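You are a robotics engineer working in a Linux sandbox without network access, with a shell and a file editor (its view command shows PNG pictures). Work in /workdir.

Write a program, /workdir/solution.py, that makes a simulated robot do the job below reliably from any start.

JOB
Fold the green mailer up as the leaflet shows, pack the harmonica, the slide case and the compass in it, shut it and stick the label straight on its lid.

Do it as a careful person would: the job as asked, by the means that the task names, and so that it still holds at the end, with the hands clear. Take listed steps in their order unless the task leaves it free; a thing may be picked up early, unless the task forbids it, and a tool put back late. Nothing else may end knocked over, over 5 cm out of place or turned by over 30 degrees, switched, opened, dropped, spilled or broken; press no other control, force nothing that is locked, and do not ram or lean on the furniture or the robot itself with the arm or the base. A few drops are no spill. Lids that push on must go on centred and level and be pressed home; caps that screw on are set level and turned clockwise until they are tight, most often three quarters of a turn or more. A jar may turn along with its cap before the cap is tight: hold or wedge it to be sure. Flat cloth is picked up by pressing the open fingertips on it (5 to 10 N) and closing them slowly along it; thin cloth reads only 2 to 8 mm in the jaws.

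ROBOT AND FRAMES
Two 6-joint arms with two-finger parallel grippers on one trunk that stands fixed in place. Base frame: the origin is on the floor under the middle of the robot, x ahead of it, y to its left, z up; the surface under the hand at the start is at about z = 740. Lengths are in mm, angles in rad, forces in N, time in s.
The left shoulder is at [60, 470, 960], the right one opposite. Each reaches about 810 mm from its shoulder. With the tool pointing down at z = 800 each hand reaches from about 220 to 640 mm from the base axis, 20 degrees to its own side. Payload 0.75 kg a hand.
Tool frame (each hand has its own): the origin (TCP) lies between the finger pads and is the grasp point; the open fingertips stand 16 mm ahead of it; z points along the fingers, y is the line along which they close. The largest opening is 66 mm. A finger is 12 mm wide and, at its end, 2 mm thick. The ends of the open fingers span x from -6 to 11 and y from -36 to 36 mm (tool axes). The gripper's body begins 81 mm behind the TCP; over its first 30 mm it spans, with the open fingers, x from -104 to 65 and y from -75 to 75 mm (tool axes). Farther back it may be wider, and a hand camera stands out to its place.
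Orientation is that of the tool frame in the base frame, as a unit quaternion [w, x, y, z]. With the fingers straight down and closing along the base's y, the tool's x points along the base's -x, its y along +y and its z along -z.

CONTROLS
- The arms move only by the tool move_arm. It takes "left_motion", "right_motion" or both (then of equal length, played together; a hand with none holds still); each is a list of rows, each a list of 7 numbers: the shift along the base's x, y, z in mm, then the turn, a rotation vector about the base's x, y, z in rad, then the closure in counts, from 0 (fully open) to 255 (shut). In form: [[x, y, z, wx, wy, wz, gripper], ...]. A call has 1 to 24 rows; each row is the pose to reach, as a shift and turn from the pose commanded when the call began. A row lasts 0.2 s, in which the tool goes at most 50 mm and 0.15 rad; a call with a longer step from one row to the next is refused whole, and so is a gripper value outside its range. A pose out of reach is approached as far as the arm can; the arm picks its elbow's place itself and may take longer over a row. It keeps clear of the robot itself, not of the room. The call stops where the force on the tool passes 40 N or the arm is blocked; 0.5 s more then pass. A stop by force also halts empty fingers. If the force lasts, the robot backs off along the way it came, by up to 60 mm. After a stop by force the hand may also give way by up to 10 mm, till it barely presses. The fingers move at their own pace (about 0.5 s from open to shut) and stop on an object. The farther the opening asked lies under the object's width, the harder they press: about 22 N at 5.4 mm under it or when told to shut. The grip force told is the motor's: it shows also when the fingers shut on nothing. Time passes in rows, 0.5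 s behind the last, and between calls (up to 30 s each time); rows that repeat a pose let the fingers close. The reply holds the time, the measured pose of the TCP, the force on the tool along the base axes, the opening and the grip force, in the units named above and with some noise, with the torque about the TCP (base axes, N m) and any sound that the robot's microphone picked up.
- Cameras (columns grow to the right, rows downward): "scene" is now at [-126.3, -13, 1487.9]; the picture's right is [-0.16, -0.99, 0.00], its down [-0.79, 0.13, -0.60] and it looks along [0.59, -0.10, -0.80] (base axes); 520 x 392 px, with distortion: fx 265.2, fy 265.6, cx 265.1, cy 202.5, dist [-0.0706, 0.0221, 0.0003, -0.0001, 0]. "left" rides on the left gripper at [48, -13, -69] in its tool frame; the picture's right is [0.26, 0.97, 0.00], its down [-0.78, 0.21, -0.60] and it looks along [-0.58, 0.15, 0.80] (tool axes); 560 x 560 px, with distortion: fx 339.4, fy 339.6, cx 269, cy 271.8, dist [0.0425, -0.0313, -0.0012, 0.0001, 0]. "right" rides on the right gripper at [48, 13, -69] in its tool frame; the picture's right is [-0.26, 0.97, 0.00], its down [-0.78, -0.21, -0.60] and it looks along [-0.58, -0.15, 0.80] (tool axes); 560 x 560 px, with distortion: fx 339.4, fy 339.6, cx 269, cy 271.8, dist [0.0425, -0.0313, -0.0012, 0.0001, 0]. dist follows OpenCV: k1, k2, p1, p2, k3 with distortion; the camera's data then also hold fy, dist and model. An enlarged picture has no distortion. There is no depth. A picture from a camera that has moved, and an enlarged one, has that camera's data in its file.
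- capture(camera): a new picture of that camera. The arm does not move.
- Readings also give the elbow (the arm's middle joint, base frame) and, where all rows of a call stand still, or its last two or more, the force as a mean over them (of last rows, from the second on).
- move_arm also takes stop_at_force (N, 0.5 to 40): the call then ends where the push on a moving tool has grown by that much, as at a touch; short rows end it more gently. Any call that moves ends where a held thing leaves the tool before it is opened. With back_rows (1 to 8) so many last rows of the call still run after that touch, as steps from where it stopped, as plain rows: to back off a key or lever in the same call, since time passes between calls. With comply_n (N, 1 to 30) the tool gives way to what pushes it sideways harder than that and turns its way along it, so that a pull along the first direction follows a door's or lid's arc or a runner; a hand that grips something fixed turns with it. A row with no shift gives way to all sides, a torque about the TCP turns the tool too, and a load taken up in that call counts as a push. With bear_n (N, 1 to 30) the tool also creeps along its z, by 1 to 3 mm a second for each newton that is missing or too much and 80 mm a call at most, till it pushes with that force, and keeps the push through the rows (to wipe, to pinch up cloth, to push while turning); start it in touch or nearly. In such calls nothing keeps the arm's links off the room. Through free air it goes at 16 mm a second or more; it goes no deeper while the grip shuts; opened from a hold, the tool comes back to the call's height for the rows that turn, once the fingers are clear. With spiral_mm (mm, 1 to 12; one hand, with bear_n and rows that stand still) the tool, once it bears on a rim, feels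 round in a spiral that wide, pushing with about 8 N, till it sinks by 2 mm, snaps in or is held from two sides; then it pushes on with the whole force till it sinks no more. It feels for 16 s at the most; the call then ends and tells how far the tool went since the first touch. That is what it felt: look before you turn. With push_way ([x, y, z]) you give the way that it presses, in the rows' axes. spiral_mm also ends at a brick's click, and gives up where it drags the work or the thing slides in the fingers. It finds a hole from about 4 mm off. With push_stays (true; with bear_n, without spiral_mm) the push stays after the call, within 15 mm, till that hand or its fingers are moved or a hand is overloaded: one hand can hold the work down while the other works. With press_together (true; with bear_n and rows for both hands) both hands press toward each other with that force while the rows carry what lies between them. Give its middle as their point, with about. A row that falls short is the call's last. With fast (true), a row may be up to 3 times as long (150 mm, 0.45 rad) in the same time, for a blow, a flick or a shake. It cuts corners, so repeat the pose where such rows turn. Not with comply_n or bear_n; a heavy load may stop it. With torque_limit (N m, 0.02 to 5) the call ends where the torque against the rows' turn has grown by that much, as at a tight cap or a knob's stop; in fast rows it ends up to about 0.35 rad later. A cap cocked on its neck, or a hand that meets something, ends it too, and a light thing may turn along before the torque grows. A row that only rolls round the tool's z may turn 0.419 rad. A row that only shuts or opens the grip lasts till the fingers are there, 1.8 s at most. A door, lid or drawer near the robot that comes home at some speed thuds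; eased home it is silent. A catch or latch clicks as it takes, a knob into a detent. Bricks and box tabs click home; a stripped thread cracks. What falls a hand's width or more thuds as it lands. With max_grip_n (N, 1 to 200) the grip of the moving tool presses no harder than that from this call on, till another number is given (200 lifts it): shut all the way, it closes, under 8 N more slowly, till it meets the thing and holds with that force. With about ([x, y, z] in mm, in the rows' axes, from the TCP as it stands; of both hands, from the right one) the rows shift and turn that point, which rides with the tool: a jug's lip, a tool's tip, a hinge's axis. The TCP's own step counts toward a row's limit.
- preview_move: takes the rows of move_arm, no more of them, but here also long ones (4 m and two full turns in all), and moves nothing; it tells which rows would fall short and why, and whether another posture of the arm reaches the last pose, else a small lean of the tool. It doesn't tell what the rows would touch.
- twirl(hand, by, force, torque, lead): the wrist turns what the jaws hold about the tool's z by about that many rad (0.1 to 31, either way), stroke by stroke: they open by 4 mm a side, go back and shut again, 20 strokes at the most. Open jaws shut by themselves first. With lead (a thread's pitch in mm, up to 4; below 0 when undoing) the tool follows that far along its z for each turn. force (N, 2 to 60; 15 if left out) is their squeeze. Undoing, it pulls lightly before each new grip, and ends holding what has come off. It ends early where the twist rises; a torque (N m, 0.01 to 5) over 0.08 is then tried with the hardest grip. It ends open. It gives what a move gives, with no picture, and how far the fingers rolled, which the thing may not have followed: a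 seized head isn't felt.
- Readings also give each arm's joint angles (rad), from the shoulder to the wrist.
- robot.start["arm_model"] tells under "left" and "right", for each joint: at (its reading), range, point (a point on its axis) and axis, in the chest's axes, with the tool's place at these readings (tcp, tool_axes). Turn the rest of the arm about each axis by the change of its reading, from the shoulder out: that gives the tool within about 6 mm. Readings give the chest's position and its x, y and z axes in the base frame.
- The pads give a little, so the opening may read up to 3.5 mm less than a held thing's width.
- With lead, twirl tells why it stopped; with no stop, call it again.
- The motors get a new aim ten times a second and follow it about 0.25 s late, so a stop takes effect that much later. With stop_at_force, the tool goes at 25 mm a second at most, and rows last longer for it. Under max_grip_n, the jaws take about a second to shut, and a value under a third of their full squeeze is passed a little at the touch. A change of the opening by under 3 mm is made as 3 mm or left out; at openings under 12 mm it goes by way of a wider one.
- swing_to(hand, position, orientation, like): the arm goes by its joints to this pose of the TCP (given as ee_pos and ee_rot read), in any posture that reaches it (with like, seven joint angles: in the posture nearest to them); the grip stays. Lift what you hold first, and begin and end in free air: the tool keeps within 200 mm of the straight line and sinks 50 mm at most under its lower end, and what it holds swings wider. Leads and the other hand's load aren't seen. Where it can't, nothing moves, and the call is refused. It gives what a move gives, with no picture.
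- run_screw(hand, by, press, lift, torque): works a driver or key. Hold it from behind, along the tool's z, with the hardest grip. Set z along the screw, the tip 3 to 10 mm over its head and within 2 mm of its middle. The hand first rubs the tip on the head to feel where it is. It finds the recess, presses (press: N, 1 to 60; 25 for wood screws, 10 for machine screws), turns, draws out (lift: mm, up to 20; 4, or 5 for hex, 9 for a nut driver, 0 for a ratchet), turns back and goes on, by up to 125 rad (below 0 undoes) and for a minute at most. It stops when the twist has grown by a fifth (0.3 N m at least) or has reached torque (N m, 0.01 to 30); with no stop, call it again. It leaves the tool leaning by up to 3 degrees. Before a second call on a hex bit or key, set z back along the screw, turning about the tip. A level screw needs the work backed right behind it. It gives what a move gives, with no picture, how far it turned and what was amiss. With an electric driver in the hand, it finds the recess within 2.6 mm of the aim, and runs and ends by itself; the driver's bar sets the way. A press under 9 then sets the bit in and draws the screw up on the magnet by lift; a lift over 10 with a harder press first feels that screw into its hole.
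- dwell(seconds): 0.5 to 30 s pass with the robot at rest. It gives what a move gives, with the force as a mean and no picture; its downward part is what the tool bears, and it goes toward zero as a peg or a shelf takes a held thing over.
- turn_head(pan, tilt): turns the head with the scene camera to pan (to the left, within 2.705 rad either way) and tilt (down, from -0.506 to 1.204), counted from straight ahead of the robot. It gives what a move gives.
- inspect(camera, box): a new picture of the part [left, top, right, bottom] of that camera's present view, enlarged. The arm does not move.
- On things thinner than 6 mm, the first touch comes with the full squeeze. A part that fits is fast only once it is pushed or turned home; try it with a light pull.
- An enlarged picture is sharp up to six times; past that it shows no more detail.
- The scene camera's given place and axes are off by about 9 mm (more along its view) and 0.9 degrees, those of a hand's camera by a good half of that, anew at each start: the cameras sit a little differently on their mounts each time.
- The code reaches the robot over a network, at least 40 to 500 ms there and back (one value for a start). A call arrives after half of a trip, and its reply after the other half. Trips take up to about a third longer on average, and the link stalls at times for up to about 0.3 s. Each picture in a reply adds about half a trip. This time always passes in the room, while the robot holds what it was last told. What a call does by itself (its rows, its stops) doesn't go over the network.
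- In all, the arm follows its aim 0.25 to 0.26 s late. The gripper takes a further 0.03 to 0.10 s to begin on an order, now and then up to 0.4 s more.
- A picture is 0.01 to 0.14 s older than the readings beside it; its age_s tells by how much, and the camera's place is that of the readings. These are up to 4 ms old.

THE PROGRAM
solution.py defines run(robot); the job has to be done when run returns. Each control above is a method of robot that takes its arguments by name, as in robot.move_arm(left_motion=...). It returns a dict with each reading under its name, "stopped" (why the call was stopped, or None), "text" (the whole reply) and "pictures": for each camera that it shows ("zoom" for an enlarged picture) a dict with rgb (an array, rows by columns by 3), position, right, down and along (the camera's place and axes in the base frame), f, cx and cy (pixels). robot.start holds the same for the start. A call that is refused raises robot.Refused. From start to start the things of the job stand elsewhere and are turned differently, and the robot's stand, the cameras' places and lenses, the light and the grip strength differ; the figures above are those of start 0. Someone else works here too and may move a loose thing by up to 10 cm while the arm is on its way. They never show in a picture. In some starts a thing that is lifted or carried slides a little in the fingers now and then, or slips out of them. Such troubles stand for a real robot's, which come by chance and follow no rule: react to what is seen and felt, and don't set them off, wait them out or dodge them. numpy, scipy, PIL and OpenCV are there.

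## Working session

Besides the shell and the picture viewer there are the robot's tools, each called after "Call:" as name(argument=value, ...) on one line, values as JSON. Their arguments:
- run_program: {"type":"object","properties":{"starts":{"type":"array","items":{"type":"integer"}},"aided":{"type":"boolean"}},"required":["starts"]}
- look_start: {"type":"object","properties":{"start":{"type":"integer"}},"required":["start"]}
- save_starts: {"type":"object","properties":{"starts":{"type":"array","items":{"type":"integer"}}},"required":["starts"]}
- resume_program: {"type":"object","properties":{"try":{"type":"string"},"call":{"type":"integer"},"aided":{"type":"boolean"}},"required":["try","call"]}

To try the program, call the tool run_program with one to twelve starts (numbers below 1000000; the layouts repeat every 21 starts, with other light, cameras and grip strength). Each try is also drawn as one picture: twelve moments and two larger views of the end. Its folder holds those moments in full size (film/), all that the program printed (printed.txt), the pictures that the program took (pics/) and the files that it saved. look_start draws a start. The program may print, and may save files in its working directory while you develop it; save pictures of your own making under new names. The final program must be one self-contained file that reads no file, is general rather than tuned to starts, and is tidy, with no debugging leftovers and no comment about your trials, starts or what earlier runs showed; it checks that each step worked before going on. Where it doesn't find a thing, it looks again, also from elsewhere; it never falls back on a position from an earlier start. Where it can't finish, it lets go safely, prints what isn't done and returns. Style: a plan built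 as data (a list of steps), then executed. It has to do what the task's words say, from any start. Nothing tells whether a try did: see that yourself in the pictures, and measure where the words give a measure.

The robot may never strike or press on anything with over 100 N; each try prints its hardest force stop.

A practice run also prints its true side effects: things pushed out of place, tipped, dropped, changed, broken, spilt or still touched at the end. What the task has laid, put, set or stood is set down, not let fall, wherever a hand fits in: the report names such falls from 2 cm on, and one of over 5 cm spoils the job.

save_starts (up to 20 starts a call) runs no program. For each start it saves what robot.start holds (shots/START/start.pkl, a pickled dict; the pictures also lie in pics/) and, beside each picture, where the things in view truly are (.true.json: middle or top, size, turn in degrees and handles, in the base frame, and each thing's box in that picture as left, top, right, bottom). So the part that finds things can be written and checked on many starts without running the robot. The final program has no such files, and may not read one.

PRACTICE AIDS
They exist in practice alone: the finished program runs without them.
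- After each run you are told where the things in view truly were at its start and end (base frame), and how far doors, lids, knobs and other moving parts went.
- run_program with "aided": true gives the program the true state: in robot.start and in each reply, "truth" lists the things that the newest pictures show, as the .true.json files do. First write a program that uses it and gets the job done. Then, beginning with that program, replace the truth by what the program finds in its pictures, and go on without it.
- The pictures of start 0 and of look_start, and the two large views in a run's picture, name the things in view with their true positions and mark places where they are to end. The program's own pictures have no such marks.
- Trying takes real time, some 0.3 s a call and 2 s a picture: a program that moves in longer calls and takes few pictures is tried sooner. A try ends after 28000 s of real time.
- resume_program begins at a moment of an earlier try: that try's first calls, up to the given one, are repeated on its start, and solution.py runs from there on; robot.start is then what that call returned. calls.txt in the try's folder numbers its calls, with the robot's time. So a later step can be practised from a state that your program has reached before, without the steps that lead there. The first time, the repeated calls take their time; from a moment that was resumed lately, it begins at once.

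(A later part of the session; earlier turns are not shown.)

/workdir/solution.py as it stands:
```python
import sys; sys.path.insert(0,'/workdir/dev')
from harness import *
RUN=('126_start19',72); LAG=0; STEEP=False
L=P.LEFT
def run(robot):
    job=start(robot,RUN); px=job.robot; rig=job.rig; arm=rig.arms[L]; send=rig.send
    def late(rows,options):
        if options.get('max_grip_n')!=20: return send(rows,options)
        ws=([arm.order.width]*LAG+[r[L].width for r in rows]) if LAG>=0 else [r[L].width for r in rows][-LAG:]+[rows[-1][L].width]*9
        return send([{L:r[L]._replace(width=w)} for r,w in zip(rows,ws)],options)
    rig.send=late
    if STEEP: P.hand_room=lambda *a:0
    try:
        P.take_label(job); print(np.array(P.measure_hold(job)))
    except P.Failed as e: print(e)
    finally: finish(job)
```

View /workdir/pics/a.png

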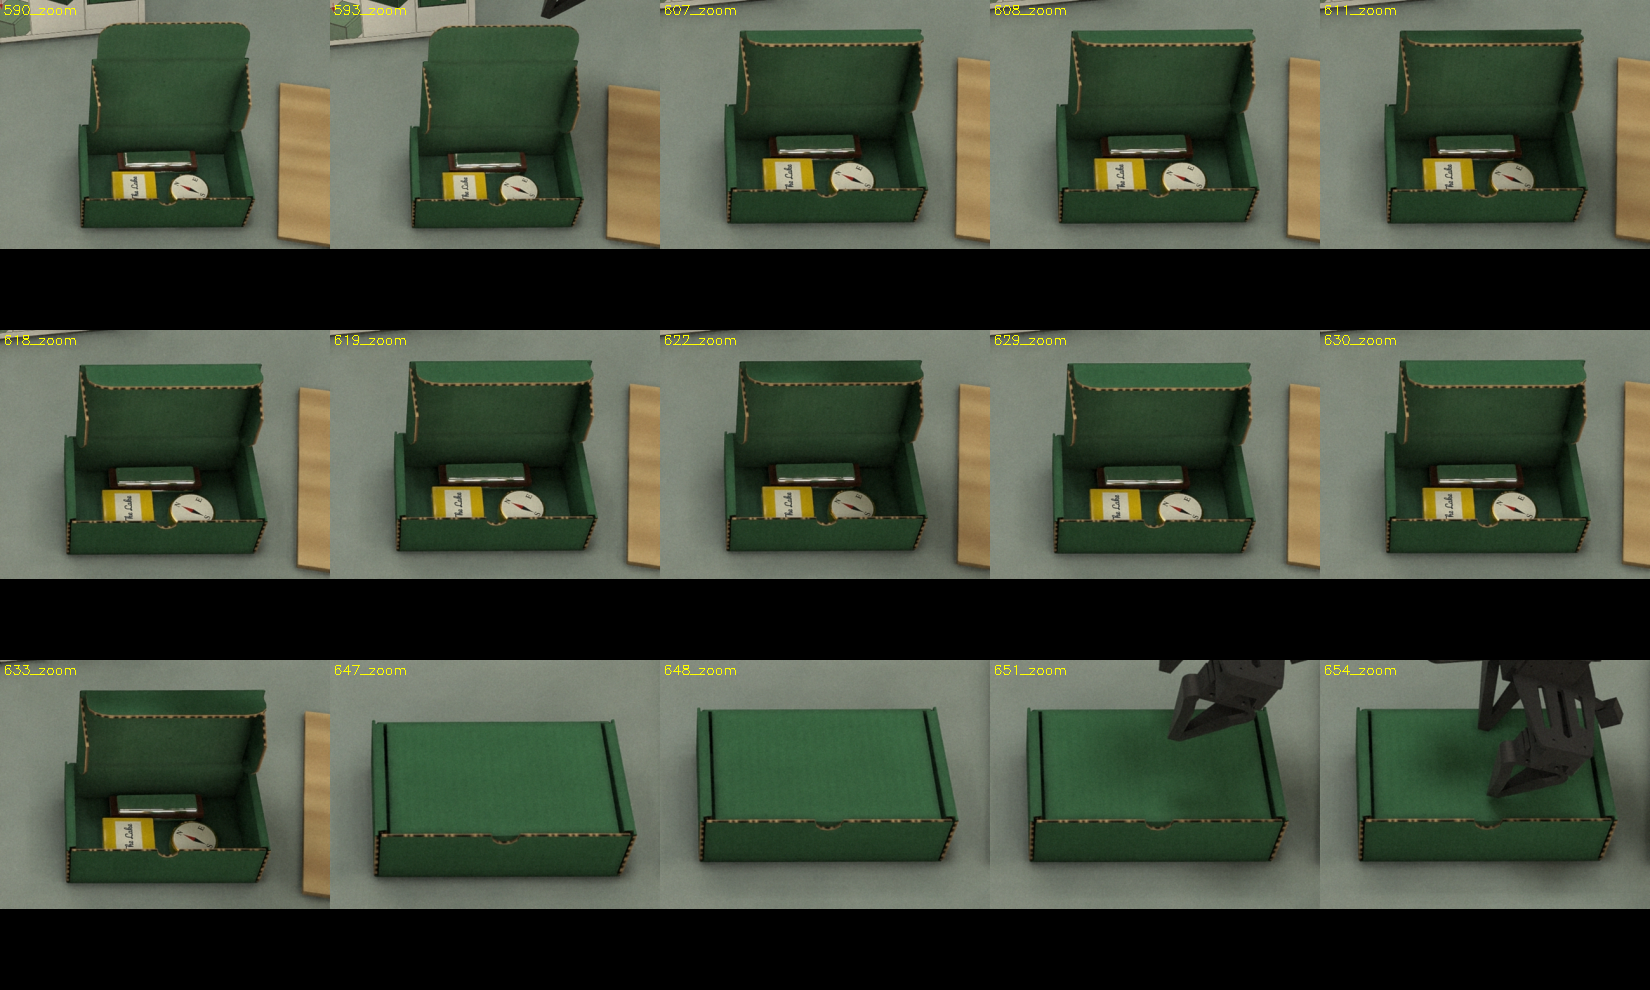

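```bash
cd /workdir && cat src/80_lid.py && cat src/85_label.py && cat src/90_plan.py
```

```text
# ---------------------------------------------------------------- steps: the tuck flap and the lid

UPRIGHT = {"back": 90}
FLAP_CREASED = 22  # the scene camera sees the folded flap nearly edge on, which blurs its angle


def round_flap(angle, width, down=0):
    """The jaws round the tuck flap of the upright lid."""
    rot, shift = fold_frames({**UPRIGHT, "flap": angle})["flap"]
    return Aim(rot @ [0, 239.5, CARD / 2] + shift, rot @ rot_x(-90) @ leaning(0, 20, 0), width, -down * UP)


def over_corner(lid, flap, down, back=22, gap=0, tilt=None, width=None):
    """One fingertip on the lid, back mm from the flap's crease. Unless the hand's tilt and
    opening are given, the other one is on the flap and holds it at its angle."""
    folds = {**UPRIGHT, "lid": lid, "flap": flap}
    on_lid = on_panel(folds, "lid", 0, 224.5 - back, -CARD / 2 - gap)
    if tilt is None:
        span = on_lid - on_panel(folds, "flap", 0, 224.5 + 34, -CARD / 2)
        tilt, width = np.degrees(np.arctan2(span[2], span[1])), np.linalg.norm(span)
    return by_finger(on_lid, rot_x(tilt) @ ALONG, width, rot_x(tilt) @ DEEP, -down * UP)


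def onto_corner(lid):
    return [over_corner(lid + more, 60, down, back, gap, lid, width) for more, down, back, gap, width in (
        (0, 0, -45, 11, 46), (2, 2, -20, 11, 46), (5, 5, 0, 11, 50), (10, 8, 20, 4, 44))]


def tucking(lid):
    return over_corner(lid, 118, np.interp(lid, (13, 50), (9, 5)))


CLOSING = [over_corner(71, 105, 4, tilt=35, width=55), over_corner(74, 100, 4, tilt=10, width=OPEN),
           over_corner(90, 90, 4, tilt=10, width=OPEN), over_corner(90, 90, 12, tilt=10, width=OPEN)]


def lid_work():
    return [(RIGHT, [round_flap(0, 40).backed(80), *[round_flap(a, 0) for a in (0, 30, 45, 102)]]),
            (RIGHT, [onto_corner(0)[0].backed(35), *map(tucking, (13, 36, 68)), *CLOSING[:3]])]


def fold_flap(job):
    make_room(job, *lid_work())
    start, opening = (45, 56) if job.state["flap"] > FLAP_CREASED else (0, 40)
    job.hover({RIGHT: round_flap(start, opening).backed(80)})
    job.move(RIGHT, round_flap(start, opening).backed(62), round_flap(start, opening), step=15)
    job.rig.settle(RIGHT)
    job.move(RIGHT, round_flap(start, 0), hold=4, max_grip_n=22)
    demand(1 < job.rig.arms[RIGHT].width < 7, "the flap is not between the fingers")
    job.move(RIGHT, *[round_flap(a, 0, 6) for a in np.linspace(start, 102, 10)], step=6, turn=.06)
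    job.rig.wait(16)
    demand(job.rig.arms[RIGHT].width > 1, "the flap slipped from the fingers")
    job.move(RIGHT, *[round_flap(a, 0, 4) for a in np.linspace(102, 70, 5)], round_flap(68, 0), step=6, turn=.08)
    job.move(RIGHT, round_flap(68, 24), hold=1, max_grip_n=200)
    job.move(RIGHT, round_flap(68, 24).backed(70), step=20)
    job.state["flap"] = 58
    job.park()
    job.look("flap")
    demand(job.state["flap"] > FLAP_CREASED, "the flap springs back too far")
    job.state["flap"] = 58


def tuck_flap(job, lid):
    """Grip lid and flap over their corner, which holds the flap in, and bring both down into the mailer."""
    above, *way = onto_corner(lid)
    job.hover({RIGHT: above.backed(35)})
    job.move(RIGHT, above.backed(20), above, step=15)
    job.rig.settle(RIGHT)
    job.move(RIGHT, *way, step=6); peek(job, 'down')
    demand(job.rig.arms[RIGHT].miss() < 10, "the fingers do not get over the lid's corner")
    job.move(RIGHT, tucking(lid + 13), step=3); peek(job, 'grip')
    job.move(RIGHT, *map(tucking, np.linspace(lid + 13, 68, 8)), step=6, turn=.06); peek(job, '68')
    job.move(RIGHT, CLOSING[0], step=4)


def shut_lid(job):
    make_room(job, *lid_work())
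    if job.state["lid"] < 62:
        tuck_flap(job, min(job.state["lid"], 46))
    else:
        job.hover({RIGHT: CLOSING[1].shifted(50 * UP)})
    job.move(RIGHT, *CLOSING[1:], step=4); peek(job, 'shut')
    job.rig.wait(15)
    job.move(RIGHT, job.here(RIGHT).pushing((0, 0, 0)).shifted(70 * UP), step=10)
    job.state.update(lid=90, flap=90)
    job.park()
    job.look("lid")
    demand(job.state["lid"] > 85, "the lid does not stay shut")
    job.covered = lattice((-33, 33), (-44, 44), (LID_TOP,))


# ---------------------------------------------------------------- steps: the label

LID_TOP = 58.5
LABEL_PLACE = 18 * ACROSS  # right of the lid's middle, as the leaflet shows
Hold = namedtuple("Hold", "aside free swivel")  # where, how far from its end and how slantwise the label is held
MEANT_HOLD = Hold(0, 65.5, 78)
SHOWING, SHOWING_HEIGHT = np.array([330, 0, SQUARE]), 240


def at_label(y, z, width, pitch=58, hold=MEANT_HOLD):
    """The jaws one above the other, pointing along the label, with the lower fingertip at (y, z)."""
    axes = rot_x(-pitch) @ tool_axes([*cos_sin(hold.swivel), 0], -UP)
    return by_finger(np.array([hold.aside, y, z]), axes, width, -UP)


def laying(hold, slope, lift=0, width=0, back=0):
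    """The held end of the label while its far end lies on the lid."""
    cos, sin = cos_sin(slope)
    length = hold.free - np.interp(slope, (9, 34), (1.5, 0))
    aim = at_label(LABEL_SIZE[1] / 2 - length * cos - back, LID_TOP + length * sin + lift, width, 42, hold)
    return aim.shifted(LEFT * LABEL_PLACE)


def dab(y, tilt=42, middle=LABEL_PLACE):
    """The shut fingertips come down on the label's middle line and press."""
    touch = Aim(middle + [0, y, LID_TOP + 3], leaning(0, tilt, 0), 0)
    return [touch.shifted(11 * UP), touch, touch.pushing(-6 * UP)]


def label_seen(job, place, height):
    corners = around(place, 90)
    return find_label(job.zoom_on(corners, height), corners, height)


def pinching(job, label):
    """The aims that go under the label's end, and shut on it while lifting it. A steep finger may
    push the label back, so they lie as flat as the trunk allows."""
    flat = [(-30, 60, 38, 42), (-28, 66, 38, 42), (-26, 72, 38, 42), (-26, 76, 20, 42), (-26, 82, 0, 42)]
    steep = [(-32, 62, 50, 58), (-30, 71, 50, 58), (-27, 78, 46, 58), (-27, 82, 20, 58), (-28, 88, 0, 58)]
    tree = cKDTree(card_points(job.pose, job.state))
    for rows in np.linspace(flat, steep, 5):
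        aims = [at_label(*row) for row in rows]
        if min(hand_room(tree, aim.based(label, LEFT)) for aim in aims) > 18:
            break
    return aims


def take_label(job):
    """Pinch the end that hangs over the feeder, after a last look at it from close by."""
    label = job.locate_label()
    loose_end = overhang(job.zoom_on(around(label, 130), FEEDER_SIZE[2]), label)
    demand(loose_end > 2, "the label does not hang over the feeder")
    job.travel(LEFT, at_label(-55, 150, OPEN), pose=label)
    job.move(LEFT, at_label(-52, 115, OPEN), pose=label, step=20)
    seen = find_label(job.hand_picture(LEFT), around(label, 80))
    note(job, 'label', loose_end, label, seen)
    demand(seen is not None and np.linalg.norm(seen[:2] - label[:2]) < 12, "the label was moved")
    label[:2] = to_world(label, min(0, loose_end - 17) * DEEP)[:2]
    aims = pinching(job, label)
    job.move(LEFT, at_label(-50, 62, 50), pose=label, step=20)
    job.rig.settle(LEFT)
    job.move(LEFT, *aims[:3], pose=label, step=4, turn=.05, hold=4)
    job.move(LEFT, *aims[3:], pose=label, step=3, hold=4, max_grip_n=20)
    job.move(LEFT, aims[-1].shifted([0, -4, 20]), at_label(-32, 160, 0), pose=label, step=6)


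def measure_hold(job):
    """Show the held label to the scene camera."""
    job.load[LEFT] = [(0, 0, 50, 40)]
    job.travel(LEFT, at_label(-28, SHOWING_HEIGHT, 0, 0), pose=SHOWING)
    hand = job.rig.arms[LEFT].true_aim()
    label = label_seen(job, SHOWING, hand.tip[2] - TABLE)
    note(job, label, job.robot.T.get('label'))
    if label is None:
        job.load[LEFT] = ()
        raise Failed("the label is not between the fingers")
    hand = hand.seen_from(label, LEFT)
    return Hold(hand.tip[0], LABEL_SIZE[1] / 2 - hand.tip[1], np.degrees(np.arctan2(*hand.axes[1::-1, 2])))


def lay_label(job):
    """Set the label's far end on the lid, lower the rest, and let go while the other hand holds it down."""
    make_room(job, (LEFT, [laying(MEANT_HOLD, 42, 70), laying(MEANT_HOLD, 9, 0, 14, 30)]), (RIGHT, dab(32) + dab(-33)))
    if label_seen(job, job.pose, LID_TOP) is not None:
        return
    if not job.load[LEFT]:
        take_label(job)
    hold = measure_hold(job); note(job, hold)
    job.hover({LEFT: laying(hold, 42, 70)})
    job.move(LEFT, laying(hold, 42, 12), step=12)
    job.rig.settle(LEFT)
    job.load[LEFT] = ()
    job.move(LEFT, laying(hold, 42, -2), *[laying(hold, slope) for slope in (34, 26, 18, 9)], step=4)
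    job.travel(RIGHT, dab(40)[0].shifted(35 * UP).backed(50))
    job.move(RIGHT, *dab(32), dab(32)[0], *dab(16), step=6, hold=2)
    job.move(LEFT, laying(hold, 9, 0, 14), hold=2, max_grip_n=200)
    job.move(LEFT, laying(hold, 9, 0, 14, 10), laying(hold, 9, 0, 14, 30), step=3)
    job.move(LEFT, laying(hold, 9, 60, 14, 50), step=15)
    job.park(LEFT)
    lift_off(job, RIGHT, approach=70 * UP)
    job.park()
    job.look()
    demand(label_seen(job, job.pose, LID_TOP) is not None, "the label does not lie on the lid")


def press_label(job):
    """Press the label on from its far end to its near one, and see that it lies straight."""
    job.park()
    job.look()
    label = label_seen(job, job.pose, LID_TOP)
    demand(label is not None, "the label does not lie on the lid")
    dabs = [dab(y, 20, np.zeros(3)) for y in np.linspace(33, -33, 8)]
    job.travel(RIGHT, dabs[0][0].shifted(50 * UP), pose=label)
    for aims in dabs:
        job.move(RIGHT, *aims, pose=label, step=6, hold=2)
        job.move(RIGHT, aims[0], pose=label)
    lift_off(job, RIGHT, approach=60 * UP)
    job.park()
    job.look()
    label = label_seen(job, job.pose, LID_TOP)
    note(job, label, job.pose, job.robot.T.get('label'))
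    demand(label is not None and abs(label[2] - job.pose[2]) < np.radians(8), "the label is not straight")
    demand(job.state["lid"] > 85, "the lid has come open")

# ---------------------------------------------------------------- the plan

def let_go(job):
    """Put back what is carried, ease both hands, open what they grip, draw them back and park them."""
    if job.taken_from and job.rig.arms[RIGHT].width > 8:
        job.go(RIGHT, job.taken_from.shifted(110 * UP))
        job.rig.move({RIGHT: [job.taken_from.shifted(15 * UP), job.taken_from.shifted(1 * UP)]}, step=10)
        release(job, OPEN, 60)
    job.load[RIGHT], job.taken_from = (), None
    for side, arm in sorted(job.rig.arms.items(), key=lambda item: -item[1].aim.tip[2]):
        eased = arm.aim.pushing((0, 0, 0))
        if eased.tip[2] < TABLE + 200:
            if arm.squeeze > 4 and not job.load[side]:
                eased = eased.opened(min(OPEN, arm.width + 20))
            job.rig.move({side: [eased]}, hold=2, max_grip_n=200)
            job.rig.move({side: [arm.aim.backed(40), arm.aim.backed(70).shifted(40 * UP)]}, step=15)
    job.park()


Step = namedtuple("Step", "aim action arguments folds", defaults=((), ()))
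PLAN = [
    Step("find the things and calibrate", survey),
    Step("square the blank", square_blank),
    Step("raise the front wall", raise_front, (), ["front"]),
    Step("raise the back wall", raise_back, (), ["back", HANDLE]),
    Step("fold the right ears in", fold_ears, [RIGHT], ["right front ear", "right back ear"]),
    Step("fold the left ears in", fold_ears, [LEFT], ["left front ear", "left back ear"]),
    Step("raise the right side wall", raise_side, [RIGHT], ["right outer", "right roll"]),
    Step("lock the right side wall", lock_side, [RIGHT], ["right outer", "right roll"]),
    Step("raise the left side wall", raise_side, [LEFT], ["left outer", "left roll"]),
    Step("lock the left side wall", lock_side, [LEFT], ["left outer", "left roll"]),
    Step("fold the right wing", fold_wing, [RIGHT], ["right wing"]),
    Step("fold the left wing", fold_wing, [LEFT], ["left wing"]),
    *[Step(f"pack the {name}", pack, [name]) for name in ITEMS],
    Step("fold the tuck flap", fold_flap, (), ["flap"]),
    Step("shut the lid", shut_lid, (), ["lid", "flap"]),
    Step("lay the label on the lid", lay_label),
    Step("press the label on", press_label),
]
TRIES = 3


def carry_out(job, step):
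    for _ in range(TRIES):
        try:
            step.action(job, *step.arguments)
            return True
        except (Failed, job.robot.Refused) as trouble:
            print(f"Trouble while trying to {step.aim}: {trouble}")
        try:
            let_go(job)
            job.look(*step.folds)
        except (Failed, job.robot.Refused) as trouble:
            print(f"Trouble while letting go: {trouble}")
    return False


def run(robot):
    job = Job(robot)
    for number, step in enumerate(PLAN):
        if not carry_out(job, step):
            print("Not done:", "; ".join(step.aim for step in PLAN[number:]))
            return
    print("The mailer is folded, packed, shut and labelled.")
```

```bash
cd /workdir && cat dev/stub.py && cat dev/harness.py && cat dev/build.py && cat dev/final.py && ls | tail -40
```

```text
import sys; sys.path.insert(0,'/workdir/dev')
from harness import *
def run(robot): main(robot)
"""logging proxy, truth comparison and snapshots round the program in src/"""
import sys,pickle,re,copy,traceback,time; sys.path.insert(0,'/workdir/dev')
import numpy as np, build
P=build.module(write=False)
np.set_printoptions(precision=1,suppress=True,linewidth=200)
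NAMES={'front wall':'front','back wall':'back','lid':'lid','tuck flap':'flap'}
for h in ('left','right'):
    NAMES.update({h+' front ear':h+' front ear',h+' back ear':h+' back ear',h+' outer wall':h+' outer',h+' lid wing':h+' wing',h+' wall top':h+' rim',h+' inner wall':h+' inner'})
def ab(k): return {'front':'F','back':'B','lid':'L','flap':'T'}.get(k) or (k[0]+'t' if k.endswith('rim') else ''.join(w[0] for w in k.split()))
class Proxy:
    def __init__(s,robot,n=0):
        s.r=robot; s.start=robot.start; s.Refused=robot.Refused; s.n=n; s.log=[]; s.T={}; s.job=None; s.last=dict(robot.start); s.out=open('trace.txt','w'); s.pics=0; s.truth(robot.start)
    def truth(s,r):
        for t in r.get('truth') or []: s.T[t['name'].replace('green mailer ','')]={**t,'n':s.n}
    def trace(s,*a): print(s.n,*a,file=s.out,flush=True)
    def __getattr__(s,name):
        def call(**kw):
            fr=[f for f in traceback.extract_stack() if f.filename=='prog' or f.filename.endswith('solution.py')]
            where='>'.join('%s:%d'%(f.name,f.lineno) for f in fr if f.name not in('run','send','play','move','together','push','set_order','swing','go','travel','call','<module>','attempt','carry_out'))
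            r=getattr(s.r,name)(**kw); s.n+=1; s.truth(r); s.last.update(r); J=s.job
            e=dict(n=s.n,name=name,where=where,time=r.get('time'),text=r['text'],T=copy.deepcopy(s.T) if r.get('truth') else None,pictures={k:{a:b for a,b in v.items() if a!='rgb'} for k,v in r.get('pictures',{}).items()},kw={k:v for k,v in kw.items() if 'motion' not in k})
            if J is not None:
                e.update(state=dict(J.state),scene_error=J.scene_error,errors={k:a.errors for k,a in J.rig.arms.items()},joints={k:np.delete(s.last[h+'_joint angles'],2) for k,h in P.HAND.items()},things=dict((k,tuple(v)) for k,v in J.things.items()),leaflet=J.leaflet[:,0].min(initial=999),shift=getattr(J,'shift',None))
            s.log.append(e)
            extra=' | '.join(l for l in r['text'].split('\n') if l.startswith(('stopped','heard')) or 'out of reach' in l).replace('; the commanded pose is now the measured one','')
            if name in('move_arm','dwell') and J is not None:
                t=''
                for k,h in P.HAND.items():
                    if name=='dwell' or h+'_motion' in kw:
                        a=copy.copy(J.rig.arms[k]); a.read(r); Rb=P.frame(J.pose)[0]; tip=a.true_aim().tip
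                        t+=' |%s %s e%s f%s w%.0f/%.0f'%(h[0],P.to_local(J.pose,tip).round().astype(int),(Rb.T@(tip-a.aim.tip)).round(1),(Rb.T@r[h+'_ft_force']).round().astype(int),r[h+'_width'],r[h+'_grasp_force'])
                s.trace('%.0f'%r['time'],where,t,extra)
            elif name!='swing_to' or extra: s.trace(name,where,extra)
            if extra and 'left the tool' not in extra and 'click' not in extra: print(s.n,where,extra[:150])
            return r
        return call
    def true_state(s):
        o={NAMES[k]:t['now'] for k,t in s.T.items() if k in NAMES and t['n']==s.n and 'now' in t}
        t=s.T.get('green mailer')
        if t: o.update(x=t['centre'][0],y=t['centre'][1],yaw=t['yaw'],tilt=t['tilt'])
        return o
    def compare(s,state):
        o=s.true_state(); sh=getattr(s.job,'shift',np.zeros(3))
        t='%.0f,%.0f,%.1f'%tuple(state[k] for k in P.POSE)
        if 'x' not in o: return t+' '+' '.join('%s=%.0f'%(ab(k),state[k]) for k in P.FOLDS if abs(state[k])>3)
        t+=' d%s%s '%((np.array([state[k]-o[k] for k in P.POSE])-sh),' TILT%d'%o['tilt'] if o['tilt'] else '')
        for k in P.FOLDS:
            w='%d+%d'%(o.get(k[:-4]+'rim',-1),o.get(k[:-4]+'inner',-1)) if 'roll' in k else '%d'%o[k] if k in o else '?'
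            if abs(state[k])>3 or w not in('?','0','-1','1','0+0','-1+-1','2','-2'): t+='%s=%.0f/%s '%(ab(k),state[k],w)
        return t
def start(robot,resume=None):
    """returns the job; resume=(run folder, call)"""
    px=Proxy(robot,resume[1] if resume else 0)
    if resume:
        job=P.Job.__new__(P.Job); job.__dict__.update(pickle.load(open('/workdir/runs/%s/snap_%d.pkl'%resume,'rb'))); job.robot=job.rig.robot=px; job.__dict__.setdefault('taken_from',None); job.__dict__.setdefault('covered',P.NO_POINTS); job.__dict__.setdefault('backdrop',P.NO_POINTS)
        for h in P.HAND.values():
            if h+'_width' not in px.last: px.last.update(job.last)
    else: job=P.Job(px)
    px.job=job; return job
def snap(job,tag=''):
    px=job.robot; job.robot=job.rig.robot=None; job.last={k:v for k,v in px.last.items() if k not in('pictures','arm_model')}
    pickle.dump(dict(job.__dict__),open('snap_%d.pkl'%px.n,'wb')); job.robot=job.rig.robot=px; px.trace('SNAP',tag)
def finish(job): pickle.dump(job.robot.log,open('log.pkl','wb'))
_look=P.Job.look
def look(job,*a,**k):
    _look(job,*a,**k); job.robot.trace('LOOK',job.robot.compare(job.state))
P.Job.look=look
def peek(job,tag=''):
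    job.zoom(P.card_points(job.pose,job.state),70); o=job.robot.true_state()
    t=' '.join('%s=%d'%(ab(k) if k not in('x','y','yaw','tilt') else k,v) for k,v in o.items() if abs(v)>=2); job.robot.trace('PEEK',tag,t); return t
P.peek=peek
P.note=lambda job,*a: job.robot.trace('NOTE',*a)
def true_pose(job):
    import blank
    T={k:v for k,v in job.robot.T.items() if v['n']==job.robot.n}; T['green mailer']=job.robot.T['green mailer']; p=blank.truepose(T); return np.array([p[0],p[1],np.degrees(p[2])])
def main(robot,resume=None,first=0,last=99,tries=None,before=None):
    job=start(robot,resume); px=job.robot
    if tries: P.TRIES=tries
    try:
        if before: before(job)
        for i,step in enumerate(P.PLAN):
            if not first<=i<=last: continue
            snap(job,'%d %s'%(i,step.aim)); n=px.n; ok=P.carry_out(job,step)
            if i==0 and ok:
                job.look()
                if px.T: job.shift=np.array([job.state[k] for k in P.POSE])-true_pose(job)
            line=[l for l in open('trace.txt') if ' LOOK ' in l][-1].split('LOOK')[1].strip()
            px.trace('END',i,step.aim,ok,line)
            if not ok: print('FAILED',i,step.aim,'@%d'%n,line); break
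        else: print('ok to',min(last,len(P.PLAN)-1),'@%d'%px.n,line)
        snap(job,'end')
    finally: finish(job)
import glob,sys,types,linecache
def source(): return ''.join(open(f).read() for f in sorted(glob.glob('/workdir/src/[0-9]*.py')))
def module(write=True):
    src=source() if write else open('/workdir/dev/prog.py').read()
    if write: open('/workdir/dev/prog.py','w').write(src)
    m=types.ModuleType('prog'); sys.modules['prog']=m; linecache.cache['prog']=(len(src),None,src.splitlines(True),'prog'); exec(compile(src,'prog','exec'),m.__dict__); return m
if __name__=='__main__': module(); print('built',len(source().splitlines()),'lines')
"""writes the self-contained solution.py"""
import sys,re; sys.path.insert(0,'/workdir/dev')
import build
s=build.source()
s=re.sub(r'; (peek|note)\(job.*','',s)
s=re.sub(r'\n *(peek|note)\(job.*','',s)
assert not re.search(r'peek|note\(|robot\.T\b',s)
compile(s,'solution.py','exec')
open('/workdir/solution.py','w').write(s); print('solution.py',s.count('\n'),'lines; longest',max(map(len,s.split('\n'))))
dev
pics
runs
shots
solution.py
src
start0
```

```bash
cd /workdir && cp dev/solution_111.py solution.py && cat src/20_arms.py && ls runs | tail -30 && sed -n 552,590p runs/111_start120/calls.txt | cut -c1-260
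```

```text
# ---------------------------------------------------------------- the arms

TIP = np.array([2.5, 0, 16.0])
LINKS = np.array([[0, 0, 0], [59.55, 0, 300], [0, 0, 200], [0, 0, 100], [0, 0, 104.7], [0, 0, 95]])
JOINT_ENDS = np.array([[-3.05, -1.815, .035, -3.05, -1.83, -3.05], [3.05, 1.222, 3.1, 3.05, 2.199, 3.05]])
JOINT_STIFFNESS = np.array([100, 265, 227, 60, 210, 60.0])
DOWN = np.diag([-1.0, 1, -1])
OPEN = 66
Order = namedtuple("Order", "tcp axes width")


class Aim(namedtuple("Aim", "tip axes width force", defaults=(None, (0, 0, 0)))):
    """A pose of the fingertips, the opening (None keeps it) and the force to push with."""

    def shifted(self, by):
        return self._replace(tip=np.add(self.tip, by))

    def backed(self, by):
        return self.shifted(-by * self.axes[:, 2])

    def opened(self, width):
        return self._replace(width=width)

    def pushing(self, force):
        return self._replace(force=np.multiply(force, 1.0))

    def mirrored(self, side):
        flip = np.array([side, 1, 1])
        return Aim(flip * self.tip, flip[:, None] * self.axes * [1, side, 1], self.width, flip * self.force)

    def based(self, pose, side):
        """In the base frame, an aim that is written for the right hand in the frame of this pose.
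        The left hand works in its mirror image."""
        rot, aim = frame(pose)[0], self.mirrored(side)
        return Aim(to_world(pose, aim.tip), rot @ aim.axes, aim.width, rot @ aim.force)

    def seen_from(self, pose, side):
        rot = frame(pose)[0]
        return Aim(to_local(pose, self.tip), rot.T @ self.axes, self.width, rot.T @ self.force).mirrored(side)


def shoulder(side):
    return np.array([60, -470 * side, 960.0])


def forward(side, joints):
    """TCP, tool axes, and each joint's point and axis. The joints may be a stack of postures."""
    rot, point, pivots, axes = np.eye(3), shoulder(side) + 0 * joints[..., :3], [], []
    for k, link in enumerate(LINKS):
        axis = np.array([0, 0, side] if k in (0, 3, 5) else [0, 1, 0])
        rot = rot @ Rotation.from_rotvec(joints[..., k, None] * axis).as_matrix()
        pivots.append(point)
        axes.append(rot @ axis)
        point = point + rot @ link
    return point, rot, np.stack(pivots, -2), np.stack(axes, -2)


def postures(side, aim):
    """The joints that reach an aim, with the wrist bent down and with it bent up."""
    wrist = aim.tip - aim.axes @ (TIP + [0, 0, 200]) - shoulder(side)
    upper, fore = np.hypot(59.55, 300), 300
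    bend = (wrist @ wrist - upper ** 2 - fore ** 2) / (2 * upper * fore)
    if bend > 1:
        raise Failed("a place is out of reach")
    bend, crank, swivel = np.arccos(bend), np.arctan2(59.55, 300), np.arctan2(wrist[1], wrist[0])
    lift = (np.arctan2(np.hypot(*wrist[:2]), wrist[2])
            - np.arctan2(fore * np.sin(bend), upper + fore * np.cos(bend)))
    forearm = spin([0, 0, swivel]) @ spin([0, lift + bend, 0])
    a, b, c = Rotation.from_matrix(forearm.T @ aim.axes).as_euler("ZYZ")
    return [np.array([swivel, lift - crank, bend + crank, *angles]) * [side, 1, 1, side, 1, side]
            for angles in ((a, b, c), (a - np.copysign(np.pi, a), -b, c - np.copysign(np.pi, c)))]


def freedom(side, aims, bent_up=False):
    """How many degrees the joints keep from their ends and from a straight wrist along these aims."""
    try:
        joints = np.unwrap([postures(side, aim)[bent_up] for aim in aims], axis=0)
    except Failed:
        return -90
    return np.degrees(min((joints - JOINT_ENDS[0]).min(), (JOINT_ENDS[1] - joints).min(),
                          abs(joints[:, 4]).min(), joints[:, 2].min() - .45))


def joint_lag(side, joints, heading):
    """How far weight and friction leave the joints off their command when they head that way."""
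    _, axes, pivots, joint_axes = forward(side, joints)
    centres = np.vstack([.3 * pivots[1] + .7 * pivots[2], (pivots[2:5] + pivots[3:]) / 2,
                         pivots[5] + axes @ [-12, 0, -5]])
    weights = np.outer([.79, .32, .41, .115, .85], -9.81e-3 * UP)
    upper, fore = (joint_axes[k] @ np.cross(centres[k - 1:] - pivots[k], weights[k - 1:]).sum(0) for k in (1, 2))
    sag = np.array([0, .07 + .145 * upper, .1 * fore, 0, .05, 0])
    friction = np.array([.13, .145 * upper - .09, .55, .15, .25, .2])
    return np.radians(sag - friction * heading)


def tip_slopes(side, joints):
    """How the fingertips shift with each joint, a row each."""
    tcp, axes, pivots, joint_axes = forward(side, joints)
    return np.cross(joint_axes, tcp + axes @ TIP - pivots)


class Arm:
    """One arm: its readings, the errors in them, and what it was last told."""

    def __init__(self, side, reading):
        self.side = side
        self.errors = np.zeros(12)  # six joint offsets, then the turn and the shift of the camera's mount
        self.read(reading)
        self.rest()

    @property
    def offsets(self):
        return self.errors[:6]

    def read(self, reading):
        name = HAND[self.side]
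        self.joints = np.delete(reading[name + "_joint angles"], 2)
        self.tcp, self.width = np.array(reading[name + "_ee_pos"]), reading[name + "_width"]
        self.squeeze = reading[name + "_grasp_force"]

    def true_aim(self):
        tcp, axes = forward(self.side, self.joints + self.offsets)[:2]
        return Aim(self.tcp + tcp - forward(self.side, self.joints)[0] + axes @ TIP, axes, self.width)

    def miss(self):
        return np.linalg.norm(self.true_aim().tip - self.aim.tip)

    def rest(self):
        self.aim = self.true_aim()
        self.planned, self.heading, self.trim = self.joints, np.zeros(6), np.zeros(6)
        self.order = self.command(self.width)

    def command(self, width):
        joints = self.planned - joint_lag(self.side, self.planned, self.heading) + self.trim
        return Order(*forward(self.side, joints)[:2], width)

    def head_for(self, aim):
        """The command under which the soft joints bring the fingertips to the aim and push there."""
        joints = min(postures(self.side, aim), key=lambda q: abs(q - self.planned).sum()) - self.offsets
        joints += tip_slopes(self.side, joints) @ aim.force / 1000 / JOINT_STIFFNESS
        self.heading = np.clip(self.heading + (joints - self.planned) / np.radians(.08), -1, 1)
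        self.aim, self.planned, self.trim = aim, joints, .9 * self.trim
        return self.command(aim.width)

    def correct(self, error):
        """The command that takes this error out of the fingertips' place."""
        slopes = tip_slopes(self.side, self.joints)[:3]
        for k, change in enumerate(-np.linalg.solve(slopes @ slopes.T + 400 * np.eye(3), slopes @ error)):
            if abs(change) * np.linalg.norm(slopes[k]) < .4:
                continue
            goes_on = self.heading[k] * np.sign(change) > .9
            self.trim[k] = change + (self.trim[k] if goes_on else self.joints[k] - self.planned[k])
            self.heading[k] = np.sign(change)
        return self.command(self.aim.width)


def between(start, end, share):
    """The aim or command part of the way from one to another."""
    return type(start)(*[spin(share * turn_between(a, b)) @ a if np.ndim(a) == 2 else a + share * np.subtract(b, a)
                         for a, b in zip(start, end)])


def in_rows(start, ends, step, turn):
    """Rows that lead all hands through the ends, in steps of at most that length, turn and 3 N."""
    rows = []
    for end in ends:
        sizes = [np.linalg.norm(turn_between(start[s].axes, e.axes)) / turn for s, e in end.items()]
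        sizes += [np.linalg.norm(np.subtract(a, b)) / most for s in end
                  for a, b, most in zip(start[s][::3], end[s][::3], (step, 3))]
        count = max(1, int(np.ceil(max(sizes) - 1e-6)))
        rows += [{s: between(start[s], end[s], (k + 1) / count) for s in end} for k in range(count)]
        start = end
    return rows


class Rig:
    """Both arms, moved by aims in the base frame."""

    def __init__(self, robot):
        self.robot = robot
        self.arms = {side: Arm(side, robot.start) for side in HAND}
        self.hold_still()

    def read(self, reply):
        for arm in self.arms.values():
            arm.read(reply)
        return reply

    def wait(self, seconds):
        self.read(self.robot.dwell(seconds=seconds))

    def set_order(self, arm):
        x, y, z, w = Rotation.from_matrix(arm.order.axes).as_quat()
        return self.read(self.robot.swing_to(hand=HAND[arm.side], position=arm.order.tcp.tolist(),
                                             orientation=np.array([w, x, y, z]).tolist(),
                                             like=np.insert(arm.planned, 2, 0).tolist()))

    def hold_still(self):
        """Command both hands to where they stand, which gives rows a known origin again."""
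        for arm in self.arms.values():
            width = arm.order.width
            arm.rest()
            arm.aim, arm.order = arm.aim.opened(width), arm.order._replace(width=width)
            try:
                self.set_order(arm)
            except self.robot.Refused:
                arm.order = Order(*forward(arm.side, arm.joints)[:2], width)

    def swing(self, side, joints):
        """Go by the joints, through free air, to these true joint angles; by rows where that is refused."""
        arm = self.arms[side]
        arm.planned, arm.trim = joints - arm.offsets, np.zeros(6)
        arm.heading = np.sign(arm.planned - arm.joints)
        tcp, axes = forward(side, joints)[:2]
        before = arm.order
        arm.aim, arm.order = Aim(tcp + axes @ TIP, axes, before.width), arm.command(before.width)
        try:
            stopped = self.set_order(arm)["stopped"]
        except self.robot.Refused:
            goal, arm.order, stopped = arm.order, before, None
            self.play([{side: goal}])
        if stopped:
            self.hold_still()
            raise Failed(stopped)

    def send(self, rows, options):
        motions = {HAND[side] + "_motion": [
            [*(row[side].tcp - arm.order.tcp).tolist(), *turn_between(arm.order.axes, row[side].axes).tolist(),
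             int(round(255 * (1 - np.clip(row[side].width / OPEN, 0, 1))))] for row in rows]
            for side, arm in self.arms.items() if side in rows[0]}
        reply = self.read(self.robot.move_arm(**motions, **options))
        for side, order in rows[-1].items():
            self.arms[side].order = order
        return reply

    def play(self, rows, **options):
        """Send rows of commands and return the replies' text. Card that slides off a finger stops
        a call; the rows then go on."""
        said, stops = "", 0
        while rows:
            orders = {side: arm.order for side, arm in self.arms.items()}
            rows = in_rows(orders, rows, 46, .125)
            far = [k for k, row in enumerate(rows)
                   if any(np.linalg.norm(turn_between(orders[s].axes, row[s].axes)) > 1.3 for s in row)]
            count = min(24, len(rows), *far)
            reply = self.send(rows[:count], options)
            said += reply["text"]
            short = re.search(r"short by ([\d.]+) mm", reply["text"])
            if reply["stopped"] or short:
                plans = {side: dict(vars(arm)) for side, arm in self.arms.items()}
                self.hold_still()
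                stops += 1
                harmless = "left the tool" in reply["stopped"] if reply["stopped"] else float(short[1]) < 5
                if stops > 6 or not harmless:
                    raise Failed(reply["stopped"] or "a place is out of reach")
                for side, arm in self.arms.items():
                    vars(arm).update({key: plans[side][key] for key in ("aim", "planned", "heading", "trim")})
                if reply["stopped"]:
                    count = int(re.search(r"row (\d+)", reply["stopped"])[1]) - 1
                rows = [{**orders, **row} for row in rows]
            rows = rows[count:]
        return said

    def move(self, ways, step=25, turn=.11, hold=0, **options):
        """Lead hands along equally long lists of aims, at step mm and turn rad a row at most."""
        start = {side: self.arms[side].aim for side in ways}
        ends, last = [], start
        for aims in zip(*ways.values()):
            last = {s: a.opened(last[s].width if a.width is None else a.width) for s, a in zip(ways, aims)}
            ends.append(last)
        rows = in_rows(start, ends + ends[-1:] * hold, step, turn)
        orders = [{s: self.arms[s].head_for(aim) for s, aim in row.items()} for row in rows]
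        return self.play(orders, **options)

    def settle(self, side):
        """Bring the fingertips close to their aim in free air."""
        arm = self.arms[side]
        for _ in range(3):
            error = arm.true_aim().tip - arm.aim.tip
            if np.linalg.norm(error) < 2.2:
                break
            self.play([{side: arm.correct(.7 * error)}])


# ---------------------------------------------------------------- ways through free air

HAND_BALLS = np.array([(0, y, -93, 21) for y in range(-60, 61, 20)] + [(0, 0, z, 38) for z in range(-225, -120, 25)]
                      + [(-108, 0, -117, 29), (-85, 0, -117, 29), (-50, 0, -122, 20), (49, 0, -78, 25)])
FINGER_BALLS = np.array([(2.5, 1, 11, 7), (2, 4, -2, 11), (1, 9, -20, 18), (0, 15, -45, 25), (0, 17, -68, 24)])
ROOMY = 25


def hand_balls(width):
    """Balls (x, y, z, radius) in the tool frame that cover a hand."""
    finger = FINGER_BALLS + [0, width / 2, 0, 0]
    return np.vstack([HAND_BALLS, finger, finger * [1, -1, 1, 1]])


def arm_balls(side, joints, width, load=()):
    """Centres and radii of balls that cover an arm and its load in a stack of postures."""
    tcp, axes, pivots, _ = forward(side, joints)
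    balls = np.vstack([hand_balls(width), *load])
    shares = np.linspace(0, .85, 7)[:, None]
    forearm = pivots[:, None, 2] * (1 - shares) + pivots[:, None, 4] * shares
    return (np.hstack([tcp[:, None] + balls[:, :3] @ axes.transpose(0, 2, 1), forearm]),
            np.r_[balls[:, 3], np.full(len(shares), 40)])


def free_room(tree, points):
    """How far points are from the obstacles in the tree and from the robot's trunk."""
    return np.minimum(tree.query(points, distance_upper_bound=80)[0],
                      np.maximum(points[..., 0] - 168, points[..., 2] - 873))


def hand_room(tree, aim):
    """The least free room round a hand at an aim."""
    balls = hand_balls(aim.width)
    return (free_room(tree, aim.tip + (balls[:, :3] - TIP) @ aim.axes.T) - balls[:, 3]).min()


class Router:
    """Finds joint postures that lead one arm clear of the table, the things, the trunk and the other arm."""

    def __init__(self, rig, side, obstacles, load=()):
        self.side, self.arm, self.load = side, rig.arms[side], load
        other = rig.arms[-side]
        centres, self.other_radii = arm_balls(-side, (other.joints + other.offsets)[None], other.width)
        self.other, self.tree = centres[0], cKDTree(obstacles)

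    def room(self, joints):
        centres, radii = arm_balls(self.side, joints, self.arm.width, self.load)
        gaps = [free_room(self.tree, centres), centres[..., 2] - TABLE,
                (np.linalg.norm(centres[:, :, None] - self.other, axis=-1) - self.other_radii).min(-1)]
        return (np.min(gaps, 0) - radii).min(1)

    def leg_cost(self, start, end):
        length = np.linalg.norm((end - start) * [1, 1, 1, .4, .5, .3])
        room = self.room(np.linspace(start, end, int(length / .03) + 2))
        return .1 + length + (np.maximum(0, ROOMY - room) ** 2).sum() / 400 + 30 * (room.min() < 0)

    def stops_near(self, joints):
        tcp, axes = forward(self.side, joints)[:2]
        aim, out = Aim(tcp + axes @ TIP, axes), np.array([0, -self.side, 0])
        for by in (70 * UP, 150 * UP, -80 * axes[:, 2], 60 * UP + 120 * out, 140 * UP + 200 * out):
            if freedom(self.side, [aim.shifted(by)], bool(joints[4] < 0)) > 2:
                yield postures(self.side, aim.shifted(by))[bool(joints[4] < 0)]

    def route(self, goal):
        start = self.arm.joints + self.arm.offsets
        if self.room(np.linspace(start, goal, 40)).min() > ROOMY:
            return [start, goal]
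        stops = [start, goal, *self.stops_near(start), *self.stops_near(goal), postures(self.side, home(self.side))[0]]
        costs = np.zeros((len(stops), len(stops)))
        for i, j in zip(*np.triu_indices(len(stops), 1)):
            costs[i, j] = self.leg_cost(stops[i], stops[j])
        before = dijkstra(costs, directed=False, indices=1, return_predecessors=True)[1]
        way = [0]
        while way[-1] != 1:
            way.append(before[way[-1]])
        return [stops[k] for k in way]


def home(side):
    return Aim(np.array([280, -430.0 * side, 1000]), DOWN)


111_start113
111_start114
111_start115
111_start116
111_start117
111_start118
111_start119
111_start120
112_start109
112_start112
112_start115
112_start120
113_start115
114_start115
115_start115
116_start115
117_start115
118_start115
119_start115
120_start115
121_start115
122_start115
123_start115
124_start115
125_start115
126_start115
126_start15
126_start19
127_start115
128_start19
552 1138.7 s swing_to
553 1139.0 s inspect
554 1139.7 s inspect
555 1141.7 s swing_to
556 1143.4 s swing_to
557 1143.8 s inspect
558 1145.6 s move_arm
559 1149.6 s move_arm
560 1151.5 s move_arm
561 1153.9 s move_arm
562 1155.6 s swing_to
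563 1157.3 s swing_to
564 1157.6 s inspect
565 1159.9 s inspect
566 1161.8 s swing_to
567 1163.7 s swing_to
568 1164.0 s inspect
569 1165.9 s move_arm
570 1169.8 s move_arm
571 1171.7 s move_arm
572 1174.3 s move_arm
573 1176.0 s swing_to
574 1177.6 s swing_to
575 1178.0 s inspect
576 1179.9 s inspect
577 1181.9 s swing_to
578 1183.6 s swing_to
579 1183.9 s inspect
580 1185.8 s move_arm
581 1189.7 s move_arm
582 1191.4 s move_arm
583 1192.4 s swing_to
584 1193.5 s swing_to
585 1194.5 s move_arm
586 1199.9 s move_arm
587 1201.7 s move_arm
588 1205.6 s move_arm
589 1221.4 s dwell
590 1223.7 s move_arm
```

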